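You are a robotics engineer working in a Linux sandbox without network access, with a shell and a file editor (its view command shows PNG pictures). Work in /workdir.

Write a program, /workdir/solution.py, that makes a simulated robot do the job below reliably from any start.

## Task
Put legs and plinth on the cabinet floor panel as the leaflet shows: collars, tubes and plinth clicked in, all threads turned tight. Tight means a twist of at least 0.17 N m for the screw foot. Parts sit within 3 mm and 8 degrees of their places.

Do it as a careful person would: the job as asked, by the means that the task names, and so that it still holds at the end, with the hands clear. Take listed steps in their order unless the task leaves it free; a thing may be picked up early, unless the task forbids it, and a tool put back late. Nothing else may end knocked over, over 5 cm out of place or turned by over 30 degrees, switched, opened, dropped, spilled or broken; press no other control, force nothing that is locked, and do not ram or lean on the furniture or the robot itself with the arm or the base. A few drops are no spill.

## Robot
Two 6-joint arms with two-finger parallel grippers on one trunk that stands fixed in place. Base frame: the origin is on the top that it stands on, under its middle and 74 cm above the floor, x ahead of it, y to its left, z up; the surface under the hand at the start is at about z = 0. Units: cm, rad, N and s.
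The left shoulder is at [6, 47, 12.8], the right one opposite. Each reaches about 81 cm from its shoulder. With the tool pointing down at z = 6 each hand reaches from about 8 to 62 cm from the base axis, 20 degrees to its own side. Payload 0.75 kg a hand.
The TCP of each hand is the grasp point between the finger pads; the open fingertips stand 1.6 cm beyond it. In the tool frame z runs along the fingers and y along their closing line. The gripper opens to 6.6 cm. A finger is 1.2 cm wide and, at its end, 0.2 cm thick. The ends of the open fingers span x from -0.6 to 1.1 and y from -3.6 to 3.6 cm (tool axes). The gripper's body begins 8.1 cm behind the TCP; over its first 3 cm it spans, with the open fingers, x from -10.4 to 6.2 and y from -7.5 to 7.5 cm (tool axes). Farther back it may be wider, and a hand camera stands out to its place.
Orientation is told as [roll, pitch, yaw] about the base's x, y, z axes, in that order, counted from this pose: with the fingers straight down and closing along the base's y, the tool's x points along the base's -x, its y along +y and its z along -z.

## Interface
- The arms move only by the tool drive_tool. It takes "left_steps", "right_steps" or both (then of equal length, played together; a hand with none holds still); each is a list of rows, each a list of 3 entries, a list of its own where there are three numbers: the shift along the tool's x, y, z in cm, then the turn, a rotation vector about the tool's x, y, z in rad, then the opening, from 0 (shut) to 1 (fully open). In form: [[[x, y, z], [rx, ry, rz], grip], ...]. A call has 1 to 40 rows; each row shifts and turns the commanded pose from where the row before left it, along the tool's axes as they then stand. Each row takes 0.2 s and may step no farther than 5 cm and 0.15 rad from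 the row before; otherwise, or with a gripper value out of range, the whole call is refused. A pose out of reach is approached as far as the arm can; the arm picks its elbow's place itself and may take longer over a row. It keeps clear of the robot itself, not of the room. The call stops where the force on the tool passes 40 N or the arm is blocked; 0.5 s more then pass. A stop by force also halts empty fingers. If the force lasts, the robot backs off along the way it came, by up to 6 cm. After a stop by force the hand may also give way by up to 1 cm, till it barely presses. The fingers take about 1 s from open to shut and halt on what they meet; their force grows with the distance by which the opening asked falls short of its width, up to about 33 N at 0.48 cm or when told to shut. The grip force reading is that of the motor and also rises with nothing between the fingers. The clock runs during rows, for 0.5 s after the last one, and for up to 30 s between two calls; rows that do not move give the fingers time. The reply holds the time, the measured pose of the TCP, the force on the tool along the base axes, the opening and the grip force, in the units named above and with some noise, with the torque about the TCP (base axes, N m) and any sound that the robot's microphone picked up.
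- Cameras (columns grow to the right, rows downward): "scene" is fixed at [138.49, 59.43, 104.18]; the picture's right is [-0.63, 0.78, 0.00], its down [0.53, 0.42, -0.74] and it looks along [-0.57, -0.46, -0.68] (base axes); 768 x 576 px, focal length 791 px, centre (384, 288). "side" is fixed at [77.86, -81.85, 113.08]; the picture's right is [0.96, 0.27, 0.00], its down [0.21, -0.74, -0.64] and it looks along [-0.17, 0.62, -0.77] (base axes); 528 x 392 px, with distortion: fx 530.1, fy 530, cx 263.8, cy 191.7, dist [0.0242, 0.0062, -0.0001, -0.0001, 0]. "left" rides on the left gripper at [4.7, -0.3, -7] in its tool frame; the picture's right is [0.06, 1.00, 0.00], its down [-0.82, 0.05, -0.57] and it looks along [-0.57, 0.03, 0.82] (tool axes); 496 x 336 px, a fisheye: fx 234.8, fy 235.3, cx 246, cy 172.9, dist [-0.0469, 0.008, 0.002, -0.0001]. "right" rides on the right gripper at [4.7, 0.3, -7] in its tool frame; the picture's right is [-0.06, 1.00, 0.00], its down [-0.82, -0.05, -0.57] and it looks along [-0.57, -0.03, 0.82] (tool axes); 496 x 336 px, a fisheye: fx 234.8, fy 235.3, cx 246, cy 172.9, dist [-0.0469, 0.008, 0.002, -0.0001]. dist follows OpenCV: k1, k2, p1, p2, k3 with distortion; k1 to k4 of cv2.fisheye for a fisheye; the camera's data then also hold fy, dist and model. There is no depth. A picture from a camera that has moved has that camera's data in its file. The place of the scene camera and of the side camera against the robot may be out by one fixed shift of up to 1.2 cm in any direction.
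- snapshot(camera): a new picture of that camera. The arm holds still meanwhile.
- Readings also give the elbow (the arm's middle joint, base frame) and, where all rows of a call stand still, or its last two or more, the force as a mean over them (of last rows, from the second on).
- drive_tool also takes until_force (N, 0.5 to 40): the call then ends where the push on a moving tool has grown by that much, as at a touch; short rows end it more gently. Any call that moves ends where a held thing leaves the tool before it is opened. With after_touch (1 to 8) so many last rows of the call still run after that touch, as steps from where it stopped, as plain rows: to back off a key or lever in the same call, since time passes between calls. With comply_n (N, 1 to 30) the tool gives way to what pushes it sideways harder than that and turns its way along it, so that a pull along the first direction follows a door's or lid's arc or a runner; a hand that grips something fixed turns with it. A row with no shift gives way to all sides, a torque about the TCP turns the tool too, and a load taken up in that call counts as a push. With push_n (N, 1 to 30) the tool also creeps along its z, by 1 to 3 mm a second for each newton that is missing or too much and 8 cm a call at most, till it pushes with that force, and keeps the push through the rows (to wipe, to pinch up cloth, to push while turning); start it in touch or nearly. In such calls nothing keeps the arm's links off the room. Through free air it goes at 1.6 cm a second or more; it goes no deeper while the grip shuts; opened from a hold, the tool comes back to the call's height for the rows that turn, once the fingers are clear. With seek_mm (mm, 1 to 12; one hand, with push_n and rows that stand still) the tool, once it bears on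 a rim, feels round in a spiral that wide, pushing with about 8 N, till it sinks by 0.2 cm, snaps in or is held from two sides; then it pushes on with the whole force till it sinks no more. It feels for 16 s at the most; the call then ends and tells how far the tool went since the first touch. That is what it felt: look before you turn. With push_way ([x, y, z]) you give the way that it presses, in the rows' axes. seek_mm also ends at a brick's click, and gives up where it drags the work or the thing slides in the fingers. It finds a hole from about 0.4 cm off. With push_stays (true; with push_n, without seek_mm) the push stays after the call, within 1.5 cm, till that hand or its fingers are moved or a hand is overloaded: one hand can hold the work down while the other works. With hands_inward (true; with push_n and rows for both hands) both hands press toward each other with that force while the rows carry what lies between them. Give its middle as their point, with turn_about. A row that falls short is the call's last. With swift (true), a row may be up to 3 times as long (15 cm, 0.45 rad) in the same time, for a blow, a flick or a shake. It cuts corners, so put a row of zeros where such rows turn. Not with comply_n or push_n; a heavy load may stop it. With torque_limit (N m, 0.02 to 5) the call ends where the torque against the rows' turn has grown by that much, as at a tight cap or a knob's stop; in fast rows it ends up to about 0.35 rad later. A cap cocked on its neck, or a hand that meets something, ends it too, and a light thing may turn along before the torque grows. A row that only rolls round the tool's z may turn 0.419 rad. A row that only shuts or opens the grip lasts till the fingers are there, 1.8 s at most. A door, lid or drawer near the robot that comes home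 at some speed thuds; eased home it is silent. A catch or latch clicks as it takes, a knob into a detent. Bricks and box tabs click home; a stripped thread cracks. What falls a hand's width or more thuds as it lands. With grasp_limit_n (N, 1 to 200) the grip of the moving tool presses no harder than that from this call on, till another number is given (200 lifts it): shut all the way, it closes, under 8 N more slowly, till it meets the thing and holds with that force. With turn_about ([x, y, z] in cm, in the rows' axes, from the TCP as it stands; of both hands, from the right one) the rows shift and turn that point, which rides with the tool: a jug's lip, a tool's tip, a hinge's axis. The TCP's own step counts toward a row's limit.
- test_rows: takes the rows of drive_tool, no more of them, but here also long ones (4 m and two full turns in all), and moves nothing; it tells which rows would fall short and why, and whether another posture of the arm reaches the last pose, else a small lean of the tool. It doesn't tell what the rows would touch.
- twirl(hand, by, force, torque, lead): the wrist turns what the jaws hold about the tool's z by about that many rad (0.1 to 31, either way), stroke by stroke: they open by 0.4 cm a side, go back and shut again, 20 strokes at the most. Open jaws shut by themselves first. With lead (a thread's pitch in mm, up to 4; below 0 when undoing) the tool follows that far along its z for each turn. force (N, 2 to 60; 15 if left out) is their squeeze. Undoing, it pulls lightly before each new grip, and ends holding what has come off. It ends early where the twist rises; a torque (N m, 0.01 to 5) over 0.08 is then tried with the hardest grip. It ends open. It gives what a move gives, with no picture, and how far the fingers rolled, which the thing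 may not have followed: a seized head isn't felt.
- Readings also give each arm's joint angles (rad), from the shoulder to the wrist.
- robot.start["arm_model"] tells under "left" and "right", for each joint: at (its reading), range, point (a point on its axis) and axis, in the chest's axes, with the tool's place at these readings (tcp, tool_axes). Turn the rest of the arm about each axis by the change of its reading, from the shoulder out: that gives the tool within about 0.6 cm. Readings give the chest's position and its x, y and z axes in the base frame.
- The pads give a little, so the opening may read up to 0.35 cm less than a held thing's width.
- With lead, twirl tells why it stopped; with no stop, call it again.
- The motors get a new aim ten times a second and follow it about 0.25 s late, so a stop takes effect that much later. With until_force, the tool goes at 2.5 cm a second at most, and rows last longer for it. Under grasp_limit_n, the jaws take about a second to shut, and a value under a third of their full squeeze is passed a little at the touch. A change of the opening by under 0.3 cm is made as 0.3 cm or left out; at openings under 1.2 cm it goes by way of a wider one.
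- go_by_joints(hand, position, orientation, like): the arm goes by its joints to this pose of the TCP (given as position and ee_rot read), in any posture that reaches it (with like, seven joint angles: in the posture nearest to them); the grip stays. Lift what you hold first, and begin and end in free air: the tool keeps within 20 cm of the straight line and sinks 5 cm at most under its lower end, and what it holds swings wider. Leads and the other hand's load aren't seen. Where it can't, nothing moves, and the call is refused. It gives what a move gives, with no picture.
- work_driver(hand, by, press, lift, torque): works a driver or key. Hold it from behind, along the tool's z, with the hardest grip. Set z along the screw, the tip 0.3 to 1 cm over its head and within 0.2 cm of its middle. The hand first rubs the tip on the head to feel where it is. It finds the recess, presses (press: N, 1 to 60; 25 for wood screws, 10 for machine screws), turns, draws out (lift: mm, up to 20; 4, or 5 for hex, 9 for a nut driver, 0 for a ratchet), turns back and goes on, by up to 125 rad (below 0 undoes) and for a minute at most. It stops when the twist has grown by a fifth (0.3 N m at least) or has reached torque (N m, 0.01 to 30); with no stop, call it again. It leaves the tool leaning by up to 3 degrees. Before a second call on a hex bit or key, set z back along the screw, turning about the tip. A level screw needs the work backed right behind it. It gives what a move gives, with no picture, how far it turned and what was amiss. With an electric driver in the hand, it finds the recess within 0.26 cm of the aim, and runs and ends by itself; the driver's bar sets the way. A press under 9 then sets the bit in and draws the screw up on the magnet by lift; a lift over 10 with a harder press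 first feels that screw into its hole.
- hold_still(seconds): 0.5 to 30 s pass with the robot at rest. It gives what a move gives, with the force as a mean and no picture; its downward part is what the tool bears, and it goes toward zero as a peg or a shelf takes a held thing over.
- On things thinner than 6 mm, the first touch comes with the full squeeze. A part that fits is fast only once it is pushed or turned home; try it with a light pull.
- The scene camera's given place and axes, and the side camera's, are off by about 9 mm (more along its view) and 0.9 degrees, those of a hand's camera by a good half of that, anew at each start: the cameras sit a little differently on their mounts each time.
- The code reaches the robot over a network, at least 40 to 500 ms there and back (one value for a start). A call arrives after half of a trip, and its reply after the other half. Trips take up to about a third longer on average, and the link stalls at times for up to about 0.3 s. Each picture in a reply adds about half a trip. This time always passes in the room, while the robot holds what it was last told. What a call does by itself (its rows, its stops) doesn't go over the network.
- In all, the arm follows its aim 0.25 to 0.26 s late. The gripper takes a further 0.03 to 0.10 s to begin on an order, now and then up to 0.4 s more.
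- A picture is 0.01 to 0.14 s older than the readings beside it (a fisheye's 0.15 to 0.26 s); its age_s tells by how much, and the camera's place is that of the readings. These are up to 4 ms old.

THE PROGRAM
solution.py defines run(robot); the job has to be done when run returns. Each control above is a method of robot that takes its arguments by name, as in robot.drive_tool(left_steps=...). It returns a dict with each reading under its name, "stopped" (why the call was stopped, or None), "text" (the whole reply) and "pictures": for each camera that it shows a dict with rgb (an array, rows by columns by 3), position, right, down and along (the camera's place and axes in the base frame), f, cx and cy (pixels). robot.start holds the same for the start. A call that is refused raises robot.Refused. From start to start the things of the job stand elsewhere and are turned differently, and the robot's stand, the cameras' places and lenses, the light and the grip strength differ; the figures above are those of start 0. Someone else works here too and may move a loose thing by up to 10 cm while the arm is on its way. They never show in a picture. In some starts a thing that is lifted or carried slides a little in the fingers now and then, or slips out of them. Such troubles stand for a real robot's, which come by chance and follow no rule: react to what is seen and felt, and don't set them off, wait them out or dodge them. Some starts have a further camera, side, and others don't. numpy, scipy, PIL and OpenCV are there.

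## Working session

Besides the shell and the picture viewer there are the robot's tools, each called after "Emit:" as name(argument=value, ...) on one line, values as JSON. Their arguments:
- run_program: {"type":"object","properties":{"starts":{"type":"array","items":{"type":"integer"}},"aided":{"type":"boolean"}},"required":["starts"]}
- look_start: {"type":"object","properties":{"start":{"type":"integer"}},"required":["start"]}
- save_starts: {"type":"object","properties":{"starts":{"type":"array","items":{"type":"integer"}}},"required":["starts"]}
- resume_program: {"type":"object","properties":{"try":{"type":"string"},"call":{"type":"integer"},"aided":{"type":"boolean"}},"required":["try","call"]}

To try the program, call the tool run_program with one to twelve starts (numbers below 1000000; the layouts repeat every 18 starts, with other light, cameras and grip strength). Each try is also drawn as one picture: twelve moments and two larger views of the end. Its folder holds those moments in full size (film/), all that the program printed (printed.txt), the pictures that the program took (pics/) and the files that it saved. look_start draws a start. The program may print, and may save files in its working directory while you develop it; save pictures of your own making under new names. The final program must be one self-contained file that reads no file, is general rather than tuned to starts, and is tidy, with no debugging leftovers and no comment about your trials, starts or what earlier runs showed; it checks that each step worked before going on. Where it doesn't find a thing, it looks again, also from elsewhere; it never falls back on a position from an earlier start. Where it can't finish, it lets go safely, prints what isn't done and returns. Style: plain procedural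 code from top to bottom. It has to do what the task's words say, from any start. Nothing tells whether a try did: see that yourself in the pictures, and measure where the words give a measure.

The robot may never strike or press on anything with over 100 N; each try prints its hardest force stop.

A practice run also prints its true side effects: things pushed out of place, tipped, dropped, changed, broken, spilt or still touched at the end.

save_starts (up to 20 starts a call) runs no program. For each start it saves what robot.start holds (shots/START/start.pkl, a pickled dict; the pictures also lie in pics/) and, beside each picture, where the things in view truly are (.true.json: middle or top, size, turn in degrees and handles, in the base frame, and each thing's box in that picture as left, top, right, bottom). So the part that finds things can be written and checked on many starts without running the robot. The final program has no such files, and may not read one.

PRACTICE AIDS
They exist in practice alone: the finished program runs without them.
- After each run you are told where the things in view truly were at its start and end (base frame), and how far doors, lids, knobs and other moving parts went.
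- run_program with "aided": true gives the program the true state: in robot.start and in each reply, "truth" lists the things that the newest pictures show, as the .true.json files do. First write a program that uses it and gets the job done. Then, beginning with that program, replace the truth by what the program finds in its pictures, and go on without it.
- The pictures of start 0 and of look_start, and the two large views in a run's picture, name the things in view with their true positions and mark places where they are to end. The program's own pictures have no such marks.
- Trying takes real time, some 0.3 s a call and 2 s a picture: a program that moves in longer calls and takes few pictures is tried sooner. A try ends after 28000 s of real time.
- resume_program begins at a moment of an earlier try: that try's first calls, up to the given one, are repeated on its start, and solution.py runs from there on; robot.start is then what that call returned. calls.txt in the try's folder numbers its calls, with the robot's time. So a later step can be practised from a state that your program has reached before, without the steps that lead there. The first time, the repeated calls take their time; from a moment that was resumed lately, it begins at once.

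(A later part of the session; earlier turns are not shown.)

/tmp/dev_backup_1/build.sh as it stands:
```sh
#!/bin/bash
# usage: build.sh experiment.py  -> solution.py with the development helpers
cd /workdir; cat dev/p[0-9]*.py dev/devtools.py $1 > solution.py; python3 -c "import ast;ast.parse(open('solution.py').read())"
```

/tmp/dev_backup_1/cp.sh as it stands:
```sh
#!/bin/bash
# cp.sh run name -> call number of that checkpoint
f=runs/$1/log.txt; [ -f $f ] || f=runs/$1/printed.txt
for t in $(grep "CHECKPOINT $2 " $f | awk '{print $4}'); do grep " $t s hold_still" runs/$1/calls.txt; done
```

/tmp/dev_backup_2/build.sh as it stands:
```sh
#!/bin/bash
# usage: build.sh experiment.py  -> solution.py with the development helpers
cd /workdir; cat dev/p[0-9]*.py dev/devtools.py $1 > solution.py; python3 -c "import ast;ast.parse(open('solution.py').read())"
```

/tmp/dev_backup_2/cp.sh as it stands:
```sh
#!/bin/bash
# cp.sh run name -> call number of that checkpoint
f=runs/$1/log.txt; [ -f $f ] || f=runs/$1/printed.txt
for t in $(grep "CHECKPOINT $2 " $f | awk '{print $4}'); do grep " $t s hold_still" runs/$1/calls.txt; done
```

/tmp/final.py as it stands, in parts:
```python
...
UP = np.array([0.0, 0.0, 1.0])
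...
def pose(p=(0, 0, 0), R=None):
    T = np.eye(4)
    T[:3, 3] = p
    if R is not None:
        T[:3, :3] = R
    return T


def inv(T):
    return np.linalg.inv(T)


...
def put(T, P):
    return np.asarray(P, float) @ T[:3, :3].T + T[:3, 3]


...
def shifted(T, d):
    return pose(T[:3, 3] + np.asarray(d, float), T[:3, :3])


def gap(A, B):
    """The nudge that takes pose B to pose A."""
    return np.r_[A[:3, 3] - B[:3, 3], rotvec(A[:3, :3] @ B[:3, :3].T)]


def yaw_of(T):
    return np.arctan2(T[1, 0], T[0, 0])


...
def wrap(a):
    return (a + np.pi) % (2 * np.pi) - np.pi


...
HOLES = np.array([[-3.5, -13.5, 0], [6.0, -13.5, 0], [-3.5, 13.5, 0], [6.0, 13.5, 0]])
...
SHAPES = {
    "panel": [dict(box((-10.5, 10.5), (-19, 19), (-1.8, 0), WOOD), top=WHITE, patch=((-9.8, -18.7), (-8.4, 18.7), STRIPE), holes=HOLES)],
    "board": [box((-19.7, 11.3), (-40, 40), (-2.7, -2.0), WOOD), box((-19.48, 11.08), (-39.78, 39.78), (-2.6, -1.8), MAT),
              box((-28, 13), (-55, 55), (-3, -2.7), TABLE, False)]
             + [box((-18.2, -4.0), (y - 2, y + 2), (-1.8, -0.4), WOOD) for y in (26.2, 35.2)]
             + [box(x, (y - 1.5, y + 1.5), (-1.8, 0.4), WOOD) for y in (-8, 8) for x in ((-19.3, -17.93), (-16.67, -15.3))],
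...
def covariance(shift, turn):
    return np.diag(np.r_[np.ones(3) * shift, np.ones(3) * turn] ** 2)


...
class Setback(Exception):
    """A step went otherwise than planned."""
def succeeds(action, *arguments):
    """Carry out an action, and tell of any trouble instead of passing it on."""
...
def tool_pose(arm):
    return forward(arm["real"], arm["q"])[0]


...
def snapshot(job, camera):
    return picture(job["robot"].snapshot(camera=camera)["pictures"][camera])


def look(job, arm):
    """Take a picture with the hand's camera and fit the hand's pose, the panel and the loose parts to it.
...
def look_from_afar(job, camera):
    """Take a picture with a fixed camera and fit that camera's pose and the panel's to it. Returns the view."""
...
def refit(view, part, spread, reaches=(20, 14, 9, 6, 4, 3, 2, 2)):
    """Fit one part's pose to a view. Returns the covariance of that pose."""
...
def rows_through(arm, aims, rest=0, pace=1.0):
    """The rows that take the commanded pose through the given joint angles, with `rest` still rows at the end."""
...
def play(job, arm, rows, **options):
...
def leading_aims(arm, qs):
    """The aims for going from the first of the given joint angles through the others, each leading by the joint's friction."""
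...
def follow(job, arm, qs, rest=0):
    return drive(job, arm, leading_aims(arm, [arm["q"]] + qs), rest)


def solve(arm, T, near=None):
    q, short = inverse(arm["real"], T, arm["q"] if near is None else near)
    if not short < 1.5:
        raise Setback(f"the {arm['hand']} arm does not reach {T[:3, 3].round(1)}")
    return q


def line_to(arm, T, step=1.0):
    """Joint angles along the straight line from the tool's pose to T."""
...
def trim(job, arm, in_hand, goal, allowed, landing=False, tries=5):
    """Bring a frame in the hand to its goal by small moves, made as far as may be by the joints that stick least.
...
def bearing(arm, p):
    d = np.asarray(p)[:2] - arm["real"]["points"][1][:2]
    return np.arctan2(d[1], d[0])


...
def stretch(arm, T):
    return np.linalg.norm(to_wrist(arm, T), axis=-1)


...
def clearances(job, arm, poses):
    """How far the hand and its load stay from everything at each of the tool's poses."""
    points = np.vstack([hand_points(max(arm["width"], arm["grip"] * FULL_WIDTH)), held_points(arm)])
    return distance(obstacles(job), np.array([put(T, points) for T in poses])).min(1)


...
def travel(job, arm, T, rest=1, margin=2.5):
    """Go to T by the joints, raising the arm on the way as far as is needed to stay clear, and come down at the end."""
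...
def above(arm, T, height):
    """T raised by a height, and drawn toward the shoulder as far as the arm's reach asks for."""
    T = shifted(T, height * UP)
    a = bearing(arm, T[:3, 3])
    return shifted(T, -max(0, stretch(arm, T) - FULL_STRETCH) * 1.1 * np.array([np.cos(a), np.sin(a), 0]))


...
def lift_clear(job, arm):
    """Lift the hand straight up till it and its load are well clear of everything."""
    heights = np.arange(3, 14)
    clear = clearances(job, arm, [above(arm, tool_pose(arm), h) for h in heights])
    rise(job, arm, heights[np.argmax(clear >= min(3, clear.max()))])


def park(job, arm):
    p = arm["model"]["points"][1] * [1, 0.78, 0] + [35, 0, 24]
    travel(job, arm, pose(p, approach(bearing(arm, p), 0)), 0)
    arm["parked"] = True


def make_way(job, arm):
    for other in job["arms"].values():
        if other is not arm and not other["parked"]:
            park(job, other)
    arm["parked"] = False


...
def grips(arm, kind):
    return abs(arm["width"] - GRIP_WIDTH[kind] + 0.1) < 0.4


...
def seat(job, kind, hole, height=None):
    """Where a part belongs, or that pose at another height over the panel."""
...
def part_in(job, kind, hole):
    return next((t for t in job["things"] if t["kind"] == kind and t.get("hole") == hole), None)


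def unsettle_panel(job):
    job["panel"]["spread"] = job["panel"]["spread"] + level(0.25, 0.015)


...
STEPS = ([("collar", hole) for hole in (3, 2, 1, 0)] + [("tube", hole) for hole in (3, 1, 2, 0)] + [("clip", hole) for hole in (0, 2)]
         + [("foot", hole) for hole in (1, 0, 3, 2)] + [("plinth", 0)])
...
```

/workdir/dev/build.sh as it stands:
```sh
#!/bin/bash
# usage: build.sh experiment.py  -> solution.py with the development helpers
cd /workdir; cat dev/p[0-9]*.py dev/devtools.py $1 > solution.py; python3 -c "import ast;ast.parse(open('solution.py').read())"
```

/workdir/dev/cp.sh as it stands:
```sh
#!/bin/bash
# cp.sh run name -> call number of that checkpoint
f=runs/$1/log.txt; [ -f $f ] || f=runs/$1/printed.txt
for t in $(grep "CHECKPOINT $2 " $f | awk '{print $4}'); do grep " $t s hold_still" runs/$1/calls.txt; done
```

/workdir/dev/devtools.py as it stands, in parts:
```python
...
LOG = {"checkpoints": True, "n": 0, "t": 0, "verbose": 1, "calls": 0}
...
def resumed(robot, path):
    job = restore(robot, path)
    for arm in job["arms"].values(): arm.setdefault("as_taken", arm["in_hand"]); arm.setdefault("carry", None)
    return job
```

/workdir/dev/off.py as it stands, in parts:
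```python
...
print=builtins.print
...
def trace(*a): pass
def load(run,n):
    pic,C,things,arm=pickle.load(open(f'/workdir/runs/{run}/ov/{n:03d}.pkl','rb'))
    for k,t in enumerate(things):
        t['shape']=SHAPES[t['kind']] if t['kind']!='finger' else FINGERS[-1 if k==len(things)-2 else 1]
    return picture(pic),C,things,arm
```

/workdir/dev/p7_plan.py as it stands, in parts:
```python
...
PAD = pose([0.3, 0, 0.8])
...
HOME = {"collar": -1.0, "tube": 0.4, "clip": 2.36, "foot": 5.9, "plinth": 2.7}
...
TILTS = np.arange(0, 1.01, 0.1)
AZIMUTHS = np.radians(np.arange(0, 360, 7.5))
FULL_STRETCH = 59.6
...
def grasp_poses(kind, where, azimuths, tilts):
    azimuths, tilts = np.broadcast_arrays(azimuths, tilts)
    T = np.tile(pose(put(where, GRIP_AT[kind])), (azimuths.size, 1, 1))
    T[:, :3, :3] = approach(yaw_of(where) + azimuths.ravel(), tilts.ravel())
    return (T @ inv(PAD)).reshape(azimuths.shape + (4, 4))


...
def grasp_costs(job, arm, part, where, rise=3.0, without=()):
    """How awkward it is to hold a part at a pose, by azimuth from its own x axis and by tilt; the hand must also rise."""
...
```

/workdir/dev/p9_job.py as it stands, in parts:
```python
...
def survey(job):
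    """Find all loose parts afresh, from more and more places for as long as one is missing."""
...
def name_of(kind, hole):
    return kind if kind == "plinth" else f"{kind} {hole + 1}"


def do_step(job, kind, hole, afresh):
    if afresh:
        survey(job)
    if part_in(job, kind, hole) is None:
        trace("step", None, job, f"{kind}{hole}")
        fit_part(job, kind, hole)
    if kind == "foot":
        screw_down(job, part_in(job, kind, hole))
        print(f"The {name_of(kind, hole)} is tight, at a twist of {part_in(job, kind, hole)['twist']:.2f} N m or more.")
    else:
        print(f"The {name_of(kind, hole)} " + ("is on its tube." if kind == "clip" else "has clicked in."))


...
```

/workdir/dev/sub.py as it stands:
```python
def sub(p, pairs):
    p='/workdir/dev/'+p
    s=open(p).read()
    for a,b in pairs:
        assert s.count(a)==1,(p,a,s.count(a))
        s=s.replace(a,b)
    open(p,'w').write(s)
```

View /tmp/a.png

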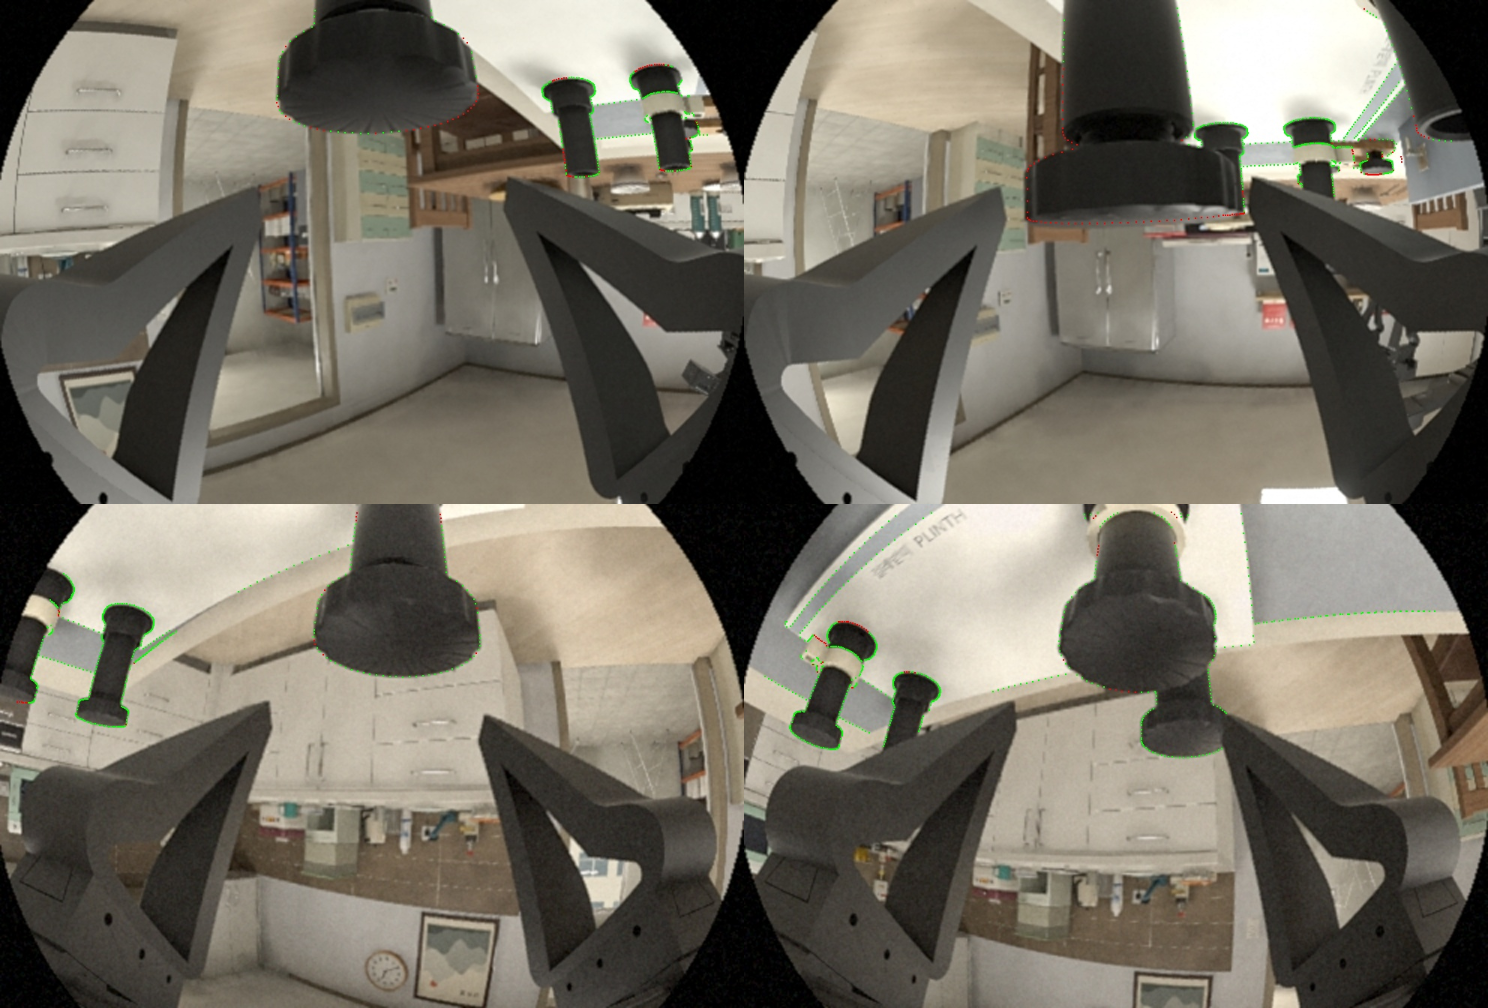

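```bash
cd /workdir/dev && cat off.py && cat > t17.py <<'E'
from off import *
import glob,re
for d in sorted(glob.glob('/workdir/runs/02[235]_*')):
    for f in sorted(glob.glob(d+'/ov/*.pkl')):
        n=os.path.basename(f)[:-4]
        if not os.path.exists(f'{d}/ov/{n}_look.jpg'): continue
        pic,C,things,arm=pickle.load(open(f,'rb'))
        if arm is not None: continue
        feet=[t for t in things if t['kind']=='foot' and 'hole' in t]
        if not feet: continue
        for t in things: t['shape']=SHAPES[t['kind']]
        pic['image']=pic['rgb'].astype(np.float32)
        out=[]
        for foot in feet:
            res=[]
            home=things[0]['T']@pose(HOLES[foot['hole']]+5.9*UP)
            for h0 in (0,.45,.9):
                foot['T']=shifted(home,h0*UP)
                S=refit((pic,C,things),foot,covariance([0.03,0.03,0.6],1e-3),(6,4,3,2,2))
                res.append(foot['T'][2,3]-home[2,3])
            foot['T']=home
            out.append(f"{foot['hole']}: "+' '.join(f'{r:5.2f}' for r in res)+f" sd {S[2,2]**.5:.2f} {foot['seen'].round()}")
        print(os.path.basename(d),n,pic['rgb'].shape[1],C[:3,3].round(),' | '.join(out))
E
python3 t17.py 2>&1 | cut -c1-220
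```

```text
import sys,glob
exec(''.join(open(f).read() for f in sorted(glob.glob('/workdir/dev/p[0-9]*.py'))+['/workdir/dev/devtools.py']))
print=builtins.print
sys.path.insert(0,'/workdir/dev')
from mont import mont
def trace(*a): pass
def load(run,n):
    pic,C,things,arm=pickle.load(open(f'/workdir/runs/{run}/ov/{n:03d}.pkl','rb'))
    for k,t in enumerate(things):
        t['shape']=SHAPES[t['kind']] if t['kind']!='finger' else FINGERS[-1 if k==len(things)-2 else 1]
    return picture(pic),C,things,arm
022_start0 139 768 [139.  59. 104.] 1:  0.71  0.71  0.72 sd 0.07 [30. 30.]
022_start0 144 768 [139.  59. 104.] 1:  0.71  0.72  0.72 sd 0.07 [30. 30.]
022_start0 161 768 [139.  59. 104.] 1: -0.03 -0.02 -0.01 sd 0.08 [30. 30.]
022_start0 166 768 [139.  59. 104.] 1: -0.03 -0.02 -0.01 sd 0.08 [30. 30.]
022_start0 171 768 [139.  59. 104.] 1: -0.03 -0.02 -0.01 sd 0.08 [30. 30.]
022_start0 176 768 [139.  59. 104.] 1: -0.02 -0.01 -0.00 sd 0.08 [30. 30.]
022_start0 238 768 [139.  59. 104.] 1: -0.01 -0.00  0.01 sd 0.07 [31. 31.] | 0: -0.03 -0.02 -0.01 sd 0.08 [26. 26.] | 3: -0.01 -0.00  0.01 sd 0.08 [25. 25.] | 2: -0.00  0.01  0.03 sd 0.09 [27. 19.]
022_start0 243 768 [139.  59. 104.] 1: -0.01 -0.00  0.00 sd 0.07 [31. 31.] | 0: -0.03 -0.02 -0.01 sd 0.08 [26. 26.] | 3: -0.01  0.00  0.01 sd 0.08 [25. 25.] | 2:  0.00  0.02  0.03 sd 0.09 [27. 17.]
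022_start0 248 768 [139.  59. 104.] 1: -0.01 -0.00  0.01 sd 0.07 [31. 31.] | 0: -0.03 -0.02 -0.01 sd 0.08 [26. 26.] | 3: -0.02 -0.01  0.00 sd 0.08 [25. 25.] | 2: -0.00  0.01  0.02 sd 0.09 [27. 19.]
022_start0 253 768 [139.  59. 104.] 1: -0.01 -0.00  0.01 sd 0.07 [31. 31.] | 0: -0.03 -0.02 -0.01 sd 0.08 [26. 25.] | 3: -0.01  0.00  0.01 sd 0.08 [25. 25.] | 2:  0.01  0.02  0.03 sd 0.09 [28. 19.]
022_start0 259 768 [139.  59. 104.] 1: -0.01 -0.01  0.00 sd 0.07 [31. 31.] | 0: -0.03 -0.02 -0.01 sd 0.08 [24. 19.] | 3: -0.02 -0.01  0.00 sd 0.08 [25. 25.] | 2: -0.01  0.00  0.01 sd 0.09 [25. 20.]
022_start10 122 768 [ 99. -66. 116.] 1:  0.47  0.48  0.50 sd 0.10 [36. 36.]
022_start10 127 768 [ 99. -66. 116.] 1:  0.43  0.45  0.46 sd 0.10 [36. 36.]
022_start10 133 768 [ 99. -66. 116.] 1: -0.07 -0.06 -0.04 sd 0.10 [37. 37.]
022_start10 138 768 [ 99. -66. 116.] 1: -0.05 -0.03 -0.01 sd 0.10 [37. 37.]
022_start10 146 768 [ 99. -66. 116.] 1: -0.07 -0.06 -0.04 sd 0.10 [37. 37.]
022_start10 151 768 [ 99. -66. 116.] 1: -0.08 -0.06 -0.05 sd 0.10 [37. 37.]
022_start10 155 768 [100. -66. 116.] 1: -0.05 -0.04 -0.03 sd 0.10 [36. 36.]
022_start10 160 768 [ 99. -66. 116.] 1: -0.07 -0.06 -0.04 sd 0.10 [36. 36.]
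022_start13 115 768 [ 87. -98.  83.] 1:  0.48  0.49  0.50 sd 0.08 [27. 27.]
022_start13 120 768 [ 87. -98.  83.] 1:  0.46  0.47  0.49 sd 0.08 [27. 27.]
022_start13 166 768 [ 87. -98.  83.] 1: -0.05 -0.03 -0.02 sd 0.08 [27. 27.] | 0: -0.02  0.00  0.02 sd 0.11 [24. 17.] | 3: -0.01 -0.00  0.01 sd 0.09 [22. 22.]
022_start13 171 768 [ 87. -98.  83.] 1: -0.06 -0.05 -0.03 sd 0.08 [27. 27.] | 0: -0.02 -0.00  0.02 sd 0.11 [24. 17.] | 3: -0.02 -0.01 -0.00 sd 0.09 [22. 22.]
022_start13 200 768 [ 87. -98.  83.] 1: -0.08 -0.07 -0.05 sd 0.09 [26. 26.] | 0: -0.06 -0.05 -0.03 sd 0.10 [19. 19.] | 3: -0.03 -0.02 -0.01 sd 0.09 [22. 22.] | 2: -0.01  0.01  0.04 sd 0.11 [16. 13.]
022_start15 122 768 [ 95. -49.  85.] 1:  0.38  0.39  0.40 sd 0.09 [38. 38.]
022_start15 127 768 [ 95. -49.  85.] 1:  0.34  0.35  0.36 sd 0.08 [38. 38.]
022_start15 142 768 [ 95. -49.  85.] 1: -0.07 -0.06 -0.05 sd 0.09 [40. 40.]
022_start15 147 768 [ 95. -49.  85.] 1: -0.07 -0.06 -0.04 sd 0.09 [40. 40.]
022_start15 152 768 [ 95. -49.  85.] 1: -0.07 -0.06 -0.04 sd 0.09 [40. 40.]
022_start15 157 768 [ 95. -49.  85.] 1: -0.07 -0.05 -0.04 sd 0.09 [40. 40.]
022_start5 122 768 [ 89. -40.  90.] 1:  0.62  0.64  0.66 sd 0.11 [39. 39.]
022_start5 127 768 [ 89. -40.  90.] 1:  0.60  0.62  0.64 sd 0.11 [39. 39.]
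022_start5 133 768 [ 89. -40.  90.] 1:  0.20  0.22  0.24 sd 0.11 [39. 39.]
022_start5 138 768 [ 89. -40.  90.] 1:  0.21  0.23  0.25 sd 0.11 [39. 39.]
022_start5 175 768 [ 89. -41.  90.] 1: -0.04 -0.02  0.00 sd 0.11 [38. 38.]
022_start5 180 768 [ 89. -41.  90.] 1: -0.04 -0.02 -0.00 sd 0.11 [38. 38.]
022_start5 181 768 [ 89. -41.  90.] 1: -0.04 -0.02 -0.00 sd 0.11 [38. 38.]
022_start5 186 768 [ 89. -40.  90.] 1: -0.02 -0.01  0.01 sd 0.11 [38. 38.]
022_start5 187 528 [102.  67.  71.] 1: -0.05 -0.04 -0.02 sd 0.10 [20. 20.]
022_start5 188 768 [ 89. -41.  90.] 1: -0.04 -0.02 -0.00 sd 0.11 [38. 38.]
022_start5 193 768 [ 89. -40.  90.] 1: -0.03 -0.01  0.01 sd 0.11 [38. 38.]
022_start5 194 528 [102.  67.  71.] 1: -0.05 -0.04 -0.03 sd 0.10 [20. 20.]
022_start5 232 768 [ 88. -41.  90.] 1: -0.04 -0.02 -0.01 sd 0.11 [38. 38.] | 3: -0.01  0.00  0.01 sd 0.09 [32. 32.] | 0: -0.05 -0.02  0.01 sd 0.12 [25. 21.]
022_start5 237 768 [ 89. -41.  90.] 1: -0.06 -0.05 -0.03 sd 0.11 [38. 38.] | 3: -0.04 -0.03 -0.01 sd 0.09 [32. 32.] | 0: -0.06 -0.03  0.01 sd 0.13 [24. 20.]
022_start5 238 768 [ 89. -41.  90.] 1: -0.07 -0.05 -0.03 sd 0.11 [38. 38.] | 3: -0.05 -0.04 -0.03 sd 0.09 [32. 32.] | 0: -0.08 -0.05 -0.01 sd 0.13 [25. 20.]
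022_start5 243 768 [ 89. -41.  90.] 1: -0.04 -0.03 -0.01 sd 0.11 [38. 38.] | 3: -0.02 -0.01 -0.00 sd 0.09 [32. 32.] | 0: -0.05 -0.03  0.02 sd 0.13 [25. 21.]
022_start5 244 528 [102.  67.  71.] 1: -0.05 -0.03 -0.02 sd 0.10 [20. 20.] | 3: -0.03 -0.02 -0.01 sd 0.09 [26. 26.] | 0: -0.09 -0.08 -0.06 sd 0.11 [19. 19.]
022_start5 245 768 [ 89. -41.  90.] 1: -0.06 -0.04 -0.02 sd 0.11 [38. 38.] | 3: -0.04 -0.03 -0.02 sd 0.09 [32. 32.] | 0: -0.07 -0.05 -0.02 sd 0.12 [25. 21.]
022_start5 250 768 [ 89. -41.  90.] 1: -0.06 -0.04 -0.02 sd 0.11 [38. 38.] | 3: -0.03 -0.02 -0.01 sd 0.09 [32. 32.] | 0: -0.06 -0.03  0.02 sd 0.13 [24. 20.]
022_start5 251 528 [102.  67.  71.] 1: -0.04 -0.03 -0.02 sd 0.10 [20. 20.] | 3: -0.02 -0.01 -0.00 sd 0.09 [26. 26.] | 0: -0.09 -0.08 -0.06 sd 0.11 [19. 19.]
022_start5 253 768 [ 89. -41.  90.] 1: -0.07 -0.06 -0.04 sd 0.11 [38. 38.] | 3: -0.05 -0.04 -0.03 sd 0.09 [32. 32.] | 0: -0.08 -0.04 -0.01 sd 0.13 [25. 20.]
022_start5 258 768 [ 89. -41.  90.] 1: -0.06 -0.04 -0.02 sd 0.11 [38. 38.] | 3: -0.04 -0.03 -0.01 sd 0.09 [32. 32.] | 0: -0.06 -0.03  0.01 sd 0.13 [24. 20.]
022_start5 259 768 [ 89. -41.  90.] 1: -0.07 -0.05 -0.03 sd 0.11 [38. 38.] | 3: -0.05 -0.04 -0.02 sd 0.09 [32. 32.] | 0: -0.07 -0.04 -0.00 sd 0.13 [25. 20.]
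022_start5 264 768 [ 89. -41.  90.] 1: -0.04 -0.03 -0.01 sd 0.11 [38. 38.] | 3: -0.03 -0.02 -0.01 sd 0.09 [32. 32.] | 0: -0.04 -0.01  0.01 sd 0.13 [25. 21.]
022_start5 265 528 [102.  67.  71.] 1: -0.05 -0.03 -0.03 sd 0.10 [20. 20.] | 3: -0.03 -0.02 -0.01 sd 0.09 [26. 26.] | 0: -0.09 -0.08 -0.06 sd 0.11 [19. 19.]
022_start5 266 768 [ 89. -41.  90.] 1: -0.05 -0.04 -0.02 sd 0.11 [38. 38.] | 3: -0.04 -0.03 -0.02 sd 0.09 [32. 32.] | 0: -0.06 -0.03 -0.01 sd 0.12 [25. 20.]
022_start5 271 768 [ 89. -41.  90.] 1: -0.05 -0.03 -0.02 sd 0.11 [38. 38.] | 3: -0.03 -0.02 -0.01 sd 0.09 [32. 32.] | 0: -0.06 -0.03 -0.01 sd 0.13 [25. 20.]
022_start5 272 528 [102.  67.  71.] 1: -0.04 -0.03 -0.02 sd 0.10 [20. 20.] | 3: -0.02 -0.01 -0.00 sd 0.09 [26. 26.] | 0: -0.09 -0.08 -0.06 sd 0.11 [19. 19.]
022_start5 274 768 [ 89. -41.  90.] 1: -0.07 -0.05 -0.03 sd 0.11 [38. 38.] | 3: -0.04 -0.03 -0.02 sd 0.09 [32. 32.] | 0: -0.08 -0.04 -0.01 sd 0.13 [25. 20.]
022_start5 279 768 [ 89. -41.  90.] 1: -0.05 -0.04 -0.02 sd 0.11 [38. 38.] | 3: -0.03 -0.02 -0.01 sd 0.09 [32. 32.] | 0: -0.06 -0.03 -0.00 sd 0.13 [25. 20.]
022_start5 280 768 [ 89. -41.  90.] 1: -0.06 -0.04 -0.02 sd 0.11 [38. 38.] | 3: -0.04 -0.03 -0.02 sd 0.09 [32. 32.] | 0: -0.05 -0.02  0.01 sd 0.13 [25. 20.]
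022_start5 285 768 [ 89. -41.  90.] 1: -0.04 -0.02 -0.00 sd 0.11 [38. 38.] | 3: -0.03 -0.02 -0.01 sd 0.09 [32. 32.] | 0: -0.05 -0.03  0.03 sd 0.14 [24. 19.]
022_start5 286 528 [102.  67.  71.] 1: -0.04 -0.03 -0.02 sd 0.10 [20. 20.] | 3: -0.03 -0.02 -0.01 sd 0.09 [26. 26.] | 0: -0.09 -0.08 -0.06 sd 0.11 [19. 19.]
022_start5 287 768 [ 89. -41.  90.] 1: -0.05 -0.04 -0.02 sd 0.11 [38. 38.] | 3: -0.05 -0.03 -0.02 sd 0.09 [32. 32.] | 0: -0.06 -0.02  0.01 sd 0.12 [25. 21.]
022_start5 292 768 [ 89. -41.  90.] 1: -0.04 -0.03 -0.01 sd 0.11 [38. 38.] | 3: -0.03 -0.02 -0.01 sd 0.09 [32. 32.] | 0: -0.06 -0.03  0.00 sd 0.13 [25. 19.]
022_start5 293 528 [102.  67.  71.] 1: -0.04 -0.03 -0.02 sd 0.10 [20. 20.] | 3: -0.03 -0.02 -0.01 sd 0.09 [26. 26.] | 0: -0.09 -0.08 -0.06 sd 0.11 [19. 19.]
022_start5 295 768 [ 89. -41.  90.] 1: -0.06 -0.05 -0.03 sd 0.11 [38. 38.] | 3: -0.05 -0.03 -0.02 sd 0.09 [32. 32.] | 0: -0.06 -0.03  0.01 sd 0.13 [25. 20.]
022_start5 300 768 [ 89. -41.  90.] 1: -0.05 -0.03 -0.02 sd 0.11 [38. 38.] | 3: -0.03 -0.02 -0.01 sd 0.09 [32. 32.] | 0: -0.05 -0.01  0.03 sd 0.14 [24. 20.]
022_start5 301 768 [ 89. -41.  90.] 1: -0.05 -0.04 -0.02 sd 0.11 [38. 38.] | 3: -0.04 -0.03 -0.02 sd 0.09 [32. 32.] | 0: -0.08 -0.05 -0.00 sd 0.14 [25. 19.]
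022_start5 306 768 [ 89. -41.  90.] 1: -0.03 -0.02 -0.00 sd 0.11 [38. 38.] | 3: -0.03 -0.02 -0.01 sd 0.09 [32. 32.] | 0: -0.05 -0.02  0.01 sd 0.13 [25. 20.]
022_start5 307 528 [102.  67.  71.] 1: -0.04 -0.03 -0.02 sd 0.10 [20. 20.] | 3: -0.03 -0.02 -0.01 sd 0.09 [26. 26.] | 0: -0.09 -0.07 -0.06 sd 0.11 [19. 19.]
022_start5 308 768 [ 89. -41.  90.] 1: -0.04 -0.03 -0.01 sd 0.11 [38. 38.] | 3: -0.04 -0.02 -0.01 sd 0.09 [32. 32.] | 0: -0.06 -0.03  0.02 sd 0.13 [25. 20.]
022_start5 313 768 [ 89. -41.  90.] 1: -0.03 -0.01  0.01 sd 0.11 [38. 38.] | 3: -0.01  0.00  0.02 sd 0.09 [32. 32.] | 0: -0.03  0.00  0.04 sd 0.13 [24. 20.]
022_start5 314 528 [102.  67.  71.] 1: -0.04 -0.03 -0.02 sd 0.10 [20. 20.] | 3: -0.02 -0.01 -0.00 sd 0.09 [26. 26.] | 0: -0.09 -0.08 -0.06 sd 0.11 [19. 19.]
022_start7 120 768 [ 98. -52.  74.] 1:  0.31  0.32  0.33 sd 0.06 [47. 47.]
022_start7 125 768 [ 98. -52.  74.] 1:  0.33  0.33  0.34 sd 0.06 [47. 47.]
022_start7 133 768 [ 98. -52.  74.] 1: -0.10 -0.10 -0.09 sd 0.06 [40. 40.]
022_start7 138 768 [ 98. -52.  74.] 1: -0.09 -0.09 -0.08 sd 0.06 [40. 40.]
022_start7 199 768 [ 98. -52.  74.] 1: -0.04 -0.03 -0.02 sd 0.06 [36. 35.] | 0: -0.05 -0.05 -0.04 sd 0.06 [32. 24.] | 2: -0.04 -0.04  0.74 sd 0.10 [28. 11.] | 3: -0.03 -0.02 -0.02 sd 0.05 [38. 38.]
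025_start1000 334 768 [106.  67.  70.] 0: -0.02 -0.02 -0.01 sd 0.06 [25. 19.] | 1: -0.02 -0.01 -0.01 sd 0.06 [31. 31.] | 2: -0.03 -0.03 -0.02 sd 0.06 [28. 26.] | 3: -0.04 -0.03 -0.03 sd 0.05 [41. 41.]
025_start1004 208 768 [91. 73. 72.] 1: -0.01 -0.01 -0.00 sd 0.06 [29. 29.]
025_start1004 213 768 [91. 73. 72.] 1: -0.03 -0.03 -0.02 sd 0.06 [29. 29.]
025_start1004 350 768 [91. 73. 72.] 1: -0.05 -0.04 -0.04 sd 0.06 [29. 29.] | 0: -0.05 -0.05 -0.04 sd 0.06 [28. 28.] | 3: -0.13 -0.13 -0.12 sd 0.06 [39. 39.]
025_start1004 355 768 [91. 73. 72.] 1: -0.05 -0.04 -0.04 sd 0.06 [29. 29.] | 0: -0.06 -0.05 -0.05 sd 0.06 [28. 28.] | 3: -0.13 -0.13 -0.12 sd 0.06 [39. 39.]
025_start1004 416 768 [91. 73. 72.] 1: -0.02 -0.02 -0.01 sd 0.06 [29. 29.] | 0: -0.03 -0.02 -0.01 sd 0.07 [26. 25.] | 3: -0.09 -0.08 -0.07 sd 0.06 [39. 39.] | 2: -0.08 -0.07 -0.07 sd 0.06 [30. 30.]
025_start1005 321 768 [92. 69. 75.] 0: -0.09 -0.09 -0.08 sd 0.07 [23. 23.] | 1: -0.08 -0.07 -0.06 sd 0.07 [30. 30.] | 2: -0.07 -0.06 -0.05 sd 0.08 [26. 26.] | 3: -0.09 -0.09 -0.08 sd 0.07 [39. 39.]
025_start1009 155 768 [115.  64.  63.] 1:  0.34  0.35  0.35 sd 0.05 [31. 31.]
025_start1009 160 768 [115.  64.  63.] 1:  0.34  0.34  0.35 sd 0.05 [31. 31.]
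025_start1009 344 768 [115.  64.  63.] 1: -0.03 -0.02 -0.02 sd 0.05 [30. 30.] | 0: -0.04 -0.03 -0.03 sd 0.06 [22. 22.] | 3: -0.04 -0.03 -0.03 sd 0.05 [38. 38.] | 2: -0.04 -0.04 -0.03 sd 0.05 [26. 22.]
025_start1011 210 768 [100. -83.  95.] 1: -0.26 -0.25 -0.24 sd 0.07 [35. 35.]
025_start1011 215 768 [100. -83.  96.] 1: -0.12 -0.11 -0.10 sd 0.07 [35. 35.]
025_start1011 397 768 [ 99. -82.  97.] 1: -0.02 -0.01  0.00 sd 0.07 [35. 35.] | 3: -0.05 -0.04 -0.03 sd 0.07 [29. 29.] | 0: -0.06 -0.04 -0.03 sd 0.08 [24. 24.] | 2: -0.07 -0.05 -0.02 sd 0.12 [15. 12.]
025_start1012 152 768 [104.  66. 128.] 1:  0.48  0.50  0.53 sd 0.13 [25. 25.]
025_start1012 157 768 [105.  66. 128.] 1:  0.44  0.46  0.49 sd 0.13 [26. 26.]
025_start1012 195 768 [104.  66. 129.] 1:  0.42  0.44  0.47 sd 0.13 [25. 25.]
025_start1012 200 768 [105.  66. 128.] 1:  0.36  0.38  0.41 sd 0.13 [25. 25.]
025_start1012 374 768 [105.  66. 128.] 1: -0.02  0.01  0.03 sd 0.14 [25. 25.] | 0: -0.05 -0.03 -0.00 sd 0.15 [18. 17.] | 2: -0.07 -0.02  0.05 sd 0.20 [18. 18.] | 3: -0.07 -0.04  0.01 sd 0.16 [29. 29.]
025_start1015 208 768 [103. -55.  69.] 1: -0.02 -0.01 -0.01 sd 0.06 [42. 42.]
025_start1015 213 768 [103. -55.  69.] 1:  0.01  0.02  0.03 sd 0.06 [42. 42.]
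025_start1015 251 768 [103. -55.  69.] 1:  0.02  0.03  0.04 sd 0.06 [37. 37.]
025_start1015 256 768 [103. -55.  70.] 1:  0.06  0.07  0.07 sd 0.06 [37. 37.]
025_start1015 396 768 [103. -55.  69.] 1: -0.03 -0.02 -0.02 sd 0.06 [40. 40.] | 0: -0.03 -0.03 -0.02 sd 0.06 [30. 21.] | 3: -0.03 -0.02 -0.01 sd 0.06 [30. 28.] | 2: -0.07 -0.07 -0.06 sd 0.06 [23. 23.]
025_start1016 291 768 [ 89. -53.  77.] 1: -0.08 -0.07 -0.06 sd 0.07 [44. 44.] | 0: -0.10 -0.10 -0.09 sd 0.07 [29. 26.] | 3: -0.04 -0.04 -0.03 sd 0.06 [35. 35.] | 2: -0.07 -0.06 -0.05 sd 0.07 [24. 22.]
```

```bash
cd /workdir/dev && cp p8t_screw.py old_screw.txt && cat > p8t_screw.py <<'E'


# ---------------------------------------------------------------- screwing a foot down

THREAD = 0.9
# How far a foot is counted to sink for each radian of a stroke: a little less than its thread's pitch gives.
FALL = 0.95 * 0.3 / (2 * np.pi)
SEATED = 0.25
TIGHT = 0.23
LIGHT_SQUEEZES = (6, 9, 12)
TIGHT_SQUEEZES = (12, 12, 12, 12, 14, 14, 14, 16, 16)
# Where the foot's rim lies between the pads during a stroke, from the usual grip point, in the tool's axes.
RIM_GRIP = np.array([0.25, 0, 0.1])
# How far at most a stroke draws the panel back toward where it first lay.
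PULL = 0.6


def plan_strokes(job, foot):
    """The arm, the tilt and the azimuths, falling, of the longest stroke round a foot that stays clear and has reach to spare."""
    options = []
    for arm in job["arms"].values():
        out = bearing(arm, foot["T"][:3, 3])
        farther = shifted(foot["T"], [np.cos(out), np.sin(out), 0])
        cost = np.maximum(grasp_costs(job, arm, foot, farther, 0), grasp_costs(job, arm, foot, shifted(foot["T"], -THREAD * UP), 0))
        cost += 4 * np.maximum(cost - 2.6, 0)
        first = int(round((out - yaw_of(foot["T"])) / AZIMUTHS[1])) + 8
        order = np.arange(first, first - 17, -1)
        for tilt, costs in zip(TILTS, cost[order % len(AZIMUTHS)].T):
            options += [(b - a - 1.5 * costs[a:b].max(), arm, tilt, order[a:b] * AZIMUTHS[1])
                        for a in range(14) for b in range(a + 4, 18) if np.isfinite(costs[a:b].max())]
    if not options:
        raise Setback("no hand can turn a foot")
    return max(options, key=lambda o: o[0])[1:]


def rim_pose(foot, azimuth, tilt):
    return grasp_poses("foot", foot["T"], azimuth, tilt) @ pose(-RIM_GRIP)


def height_left(job, foot):
    """How far a foot is believed still to have to go down."""
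    return foot["T"][2, 3] - seat(job, "foot", foot["hole"])[2, 3]


def swing(job, arm, foot, azimuth, tilt, squeeze=0, pull=np.zeros(3)):
    """Go round a foot to an azimuth, with open fingers or gripping it and moving it by `pull` on the way."""
    along = tool_pose(arm)[:3, 1]
    way = wrap(yaw_of(foot["T"]) + azimuth + np.pi / 2 - np.arctan2(along[1], along[0]))
    qs = [arm["q"]]
    for f in np.linspace(0, 1, int(abs(way) / 0.135) + 2)[1:]:
        qs.append(solve(arm, shifted(rim_pose(foot, azimuth - (1 - f) * way, tilt), f * pull), qs[-1]))
    arm["grip"] = float(squeeze == 0)
    rows = rows_through(arm, [], 1) + rows_through(arm, leading_aims(arm, qs), 1, 1.3)
    return play(job, arm, rows, grasp_limit_n=squeeze or 200)


def stroke(job, arm, foot, azimuths, tilt, squeeze):
    """Look, line the open fingers up round a foot, turn it through the azimuths and swing back.

    On the way the foot is drawn toward where its leg first stood, so that the panel does not creep.
    Returns the twist at the stroke's end, or nan if the fingers had no proper hold."""
    unsettle_panel(job)
    look(job, arm)
    trace("height", arm, round(height_left(job, foot), 3), "panel", job["panel"]["T"][:2, 3] - job["panel_at_first"][:2, 3], round(np.degrees(yaw_of(job["panel"]["T"]) - yaw_of(job["panel_at_first"])), 1))
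    trim(job, arm, PAD, rim_pose(foot, azimuths[0], tilt) @ PAD, np.array([0.25, 0.25, 0.25, 0.04, 0.04, 0.1]), tries=3)
    pull = (put(job["panel_at_first"], HOLES[foot["hole"]]) - foot["T"][:3, 3]) * [1, 1, 0]
    pull *= min(0.4, PULL / (np.linalg.norm(pull) + 1e-9))
    reply = swing(job, arm, foot, azimuths[-1], tilt, squeeze, pull)
    trace("stroke", arm, squeeze, arm["width"], reply[arm["hand"] + "_moment"], gap(rim_pose(foot, azimuths[-1], tilt), tool_pose(arm))[:3])
    held = grips(arm, "foot") and not reply["stopped"]
    swing(job, arm, foot, azimuths[0], tilt)
    return reply[arm["hand"] + "_moment"][2] if held or not squeeze else np.nan


def run_down(job, arm, foot, azimuths, tilt, squeeze):
    """Give a foot as many turns as its thread still takes, with a light squeeze that slips at the thread's end."""
    swing(job, arm, foot, azimuths[0], tilt)
    misses = 0
    while height_left(job, foot) > 1e-3:
        if np.isfinite(stroke(job, arm, foot, azimuths, tilt, squeeze)):
            foot["T"] = shifted(foot["T"], -UP * min(FALL * (azimuths[0] - azimuths[-1]), height_left(job, foot)))
        else:
            misses += 1
        if misses > 3:
            raise Setback("the fingers miss a foot's rim")


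def tighten(job, arm, foot, azimuths, tilt):
    """Make strokes under which the fingers slip, till two have met enough twist beyond what the empty hand reads.

    Returns the lesser of those twists, or zero."""
    swing(job, arm, foot, azimuths[0], tilt)
    idle, twists = max(stroke(job, arm, foot, azimuths, tilt, 0) for _ in range(2)), []
    for squeeze in TIGHT_SQUEEZES:
        twist = stroke(job, arm, foot, azimuths, tilt, squeeze) - idle
        trace("tight", arm, squeeze, twist)
        if twist > TIGHT:
            twists.append(twist)
        if len(twists) == 2:
            return min(twists)
    return 0.0


def measure_foot(job, foot):
    """Measure with the fixed camera how high a foot stands in its tube."""
    unsettle_panel(job)
    refit(look_from_afar(job, "scene"), foot, covariance([0.03, 0.03, 0.6], 1e-3), (6, 4, 3, 2, 2))
    trace("measured", None, round(height_left(job, foot), 3), foot["seen"])
    height = HOME["foot"] + np.clip(height_left(job, foot), 0, THREAD)
    foot["T"] = pose(seat(job, "foot", foot["hole"], height)[:3, 3], foot["T"][:3, :3])


def screw_down(job, foot):
    """Run a foot down its thread by long strokes, tighten it by short ones, and see that it is down. Returns the twist."""
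    for squeeze in LIGHT_SQUEEZES:
        arm, tilt, azimuths = plan_strokes(job, foot)
        trace("strokes", arm, arm["hand"], tilt, wrap(azimuths[[0, -1]] + yaw_of(foot["T"])))
        middle = len(azimuths) // 2
        make_way(job, arm)
        arm["grip"] = 1.0
        travel(job, arm, above(arm, rim_pose(foot, azimuths[middle], tilt), 3))
        unsettle_panel(job)
        look(job, arm)
        follow(job, arm, line_to(arm, rim_pose(foot, azimuths[middle], tilt)))
        run_down(job, arm, foot, azimuths, tilt, squeeze)
        twist = tighten(job, arm, foot, azimuths[max(middle - 2, 0):middle + 3], tilt)
        lift_clear(job, arm)
        park(job, arm)
        measure_foot(job, foot)
        if twist and height_left(job, foot) < SEATED:
            return twist
        trace("again", arm, twist, height_left(job, foot))
    raise Setback("a foot does not get tight")
E
python3 - <<'E'
from sub import sub
sub('p9_job.py',[('''        screw_down(job, part_in(job, kind, hole))
        print(f"The {name_of(kind, hole)} is tight, at a twist of {part_in(job, kind, hole)['twist']:.2f} N m or more.")''',
'''        twist = screw_down(job, part_in(job, kind, hole))
        print(f"The {name_of(kind, hole)} is down and tight, at a twist of {twist:.2f} N m or more.")'''),
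('''    if afresh:
        survey(job)
''','''    if afresh:
        survey(job)
    if afresh and kind == "foot" and part_in(job, kind, hole) is not None:
        measure_foot(job, part_in(job, kind, hole))
''')])
E
cat > t18.py <<'E'
from off import *
for d in sorted(glob.glob('/workdir/runs/025_*')):
    out=[]
    for nxt,hole in (('foot0',1),('foot3',0),('foot2',3),('plinth0',2)):
        job=pickle.load(open(f'{d}/cp_before_{nxt}.pkl','rb'))
        for t in job["things"]: t["shape"] = SHAPES[t["kind"]]
        M=job['panel_at_first']@inv(job['panel']['T'])
        M=pose(np.array(sys.argv[1:4],float))@M
        for t in job['things']:
            if 'hole' in t or t is job['panel']: t['T']=M@t['T']
        foot=part_in(job,'foot',hole); foot['T']=pose(seat(job,'foot',hole,6.8)[:3,3],foot['T'][:3,:3])
        arm,tilt,az=plan_strokes(job,foot)
        sp=min(FULL_STRETCH-stretch(arm,rim_pose(foot,a,tilt)) for a in az)
        cl=min(clearances(job,dict(arm,grip=1.),[rim_pose(foot,a,tilt) for a in az]))
        out.append(f"{hole}:{arm['hand'][0]} t{tilt:.1f} {wrap(az[[0,-1]]+yaw_of(foot['T']))} len {az[0]-az[-1]:.2f} sp {sp:.1f}")
    print(d[-4:],' | '.join(out))
E
python3 t18.py 0 0 0; python3 t18.py 0.7 0 0
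```

```text
1000 1:r t1.0 [1.06 0.53] len 0.52 sp 2.1 | 0:r t0.9 [ 1.57 -0.26] len 1.83 sp 2.7 | 3:l t0.8 [ 0.28 -1.16] len 1.44 sp 2.2 | 2:l t0.8 [ 0.55 -1.55] len 2.09 sp 6.0
1004 1:r t1.0 [1.07 0.55] len 0.52 sp 2.1 | 0:r t0.9 [ 1.58 -0.26] len 1.83 sp 2.4 | 3:l t0.8 [ 0.27 -1.17] len 1.44 sp 1.4 | 2:l t0.6 [ 0.54 -1.56] len 2.09 sp 3.5
1005 1:r t1.0 [1.06 0.54] len 0.52 sp 1.9 | 0:r t0.9 [ 1.6  -0.23] len 1.83 sp 2.4 | 3:l t0.8 [ 0.28 -1.16] len 1.44 sp 1.9 | 2:l t0.6 [ 0.55 -1.55] len 2.09 sp 4.0
1009 1:r t1.0 [1.06 0.53] len 0.52 sp 2.9 | 0:r t0.9 [ 1.57 -0.26] len 1.83 sp 3.2 | 3:l t0.8 [ 0.25 -1.06] len 1.31 sp 2.3 | 2:l t0.8 [ 0.52 -1.58] len 2.09 sp 5.6
1011 1:r t1.0 [1.17 0.51] len 0.65 sp 1.8 | 0:r t0.9 [ 1.56 -0.27] len 1.83 sp 3.5 | 3:l t0.8 [ 0.27 -1.17] len 1.44 sp 2.9 | 2:l t0.5 [ 0.52 -1.57] len 2.09 sp 3.9
1012 1:r t1.0 [1.04 0.52] len 0.52 sp 2.2 | 0:r t0.9 [ 1.56 -0.27] len 1.83 sp 2.5 | 3:l t0.8 [ 0.26 -1.18] len 1.44 sp 2.6 | 2:l t0.5 [ 0.51 -1.59] len 2.09 sp 3.8
1015 1:r t1.0 [1.04 0.52] len 0.52 sp 2.3 | 0:r t0.9 [ 1.57 -0.26] len 1.83 sp 2.9 | 3:l t0.8 [ 0.27 -1.17] len 1.44 sp 2.3 | 2:l t0.8 [ 0.52 -1.57] len 2.09 sp 6.0
1016 1:r t1.0 [1.05 0.52] len 0.52 sp 2.9 | 0:r t0.9 [ 1.56 -0.27] len 1.83 sp 3.5 | 3:l t0.8 [ 0.26 -1.18] len 1.44 sp 2.1 | 2:l t0.8 [ 0.53 -1.56] len 2.09 sp 6.0
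1000 1:r t1.0 [0.93 0.53] len 0.39 sp 2.7 | 0:r t0.9 [ 1.57 -0.26] len 1.83 sp 2.2 | 3:l t0.8 [ 0.28 -1.03] len 1.31 sp 2.2 | 2:l t0.8 [ 0.55 -1.55] len 2.09 sp 5.3
1004 1:r t1.0 [0.94 0.55] len 0.39 sp 2.6 | 0:r t0.9 [ 1.58 -0.26] len 1.83 sp 1.9 | 3:l t0.8 [ 0.14 -1.04] len 1.18 sp 2.2 | 2:l t0.7 [ 0.54 -1.56] len 2.09 sp 3.7
1005 1:r t1.0 [0.93 0.54] len 0.39 sp 2.4 | 0:r t0.9 [ 1.6  -0.23] len 1.83 sp 1.8 | 3:l t0.8 [ 0.28 -1.03] len 1.31 sp 1.8 | 2:l t0.6 [ 0.55 -1.55] len 2.09 sp 3.4
1009 1:r t1.0 [1.06 0.53] len 0.52 sp 2.3 | 0:r t0.9 [ 1.57 -0.26] len 1.83 sp 2.8 | 3:l t0.8 [ 0.12 -1.06] len 1.18 sp 2.4 | 2:l t0.8 [ 0.52 -1.58] len 2.09 sp 5.0
1011 1:r t1.0 [1.03 0.51] len 0.52 sp 2.6 | 0:r t0.9 [ 1.56 -0.27] len 1.83 sp 3.1 | 3:l t0.8 [ 0.27 -1.17] len 1.44 sp 2.2 | 2:l t0.8 [ 0.52 -1.57] len 2.09 sp 5.9
1012 1:r t1.0 [0.91 0.52] len 0.39 sp 2.7 | 0:r t0.9 [ 1.56 -0.27] len 1.83 sp 2.0 | 3:l t0.8 [ 0.26 -1.18] len 1.44 sp 2.0 | 2:l t0.6 [ 0.51 -1.59] len 2.09 sp 4.1
1015 1:r t1.0 [1.04 0.52] len 0.52 sp 1.6 | 0:r t0.9 [ 1.57 -0.26] len 1.83 sp 2.4 | 3:l t0.8 [ 0.27 -1.04] len 1.31 sp 2.2 | 2:l t0.8 [ 0.52 -1.57] len 2.09 sp 5.4
1016 1:r t1.0 [1.05 0.52] len 0.52 sp 2.2 | 0:r t0.9 [ 1.56 -0.27] len 1.83 sp 3.0 | 3:l t0.8 [ 0.26 -1.05] len 1.31 sp 2.1 | 2:l t0.8 [ 0.53 -1.56] len 2.09 sp 5.4
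```

```bash
cd /workdir && cat > dev/e14.py <<'E'
_clear = get_clear
def get_clear(job):
    truth_moved(job); _clear(job)
def truth_moved(job):
    r = job["robot"].snapshot(camera="scene")
    LOG["n"] += 1; cv2.imwrite(f"ov/{LOG['n']:03d}_setback.jpg", r["pictures"]["scene"]["rgb"][..., ::-1])
    print("   TRUTH", "; ".join(f"{t['name'].split()[-1]} {t['centre']} y{t['yaw']:.0f}" + (f" TILT {t['tilt']}" if t["tilt"] else "") for t in r.get("truth", [])))
def run(robot):
    import glob
    os.makedirs("ov", exist_ok=True)
    path, name = next((os.path.dirname(f), l.split()[1]) for f in sorted(glob.glob("/workdir/runs/0*/log.txt"))[::-1] for l in open(f)
                      if l.startswith("CHECKPOINT before_") and abs(float(l.split()[3]) - robot.start["t"]) < 0.01)
    print("RESUMING", path, name)
    job = resumed(robot, f"{path}/cp_{name}.pkl")
    first = [f"before_{k}{h}" for k, h in STEPS].index(name.rstrip("x"))
    to_do, setbacks = list(STEPS[first:first + COUNT]), 0
    while to_do and setbacks < 5:
        if succeeds(do_step, job, *to_do[0], setbacks > 0):
            del to_do[0]; setbacks = 0
        else:
            get_clear(job); setbacks += 1
    get_clear(job)
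COUNT = 4
E
dev/build.sh dev/e14.py; for r in 1015 1009 1012; do dev/cp.sh 025_start$r before_foot1; done
```

```text
506 969.7 s hold_still
417 804.8 s hold_still
401 662.3 s hold_still
```

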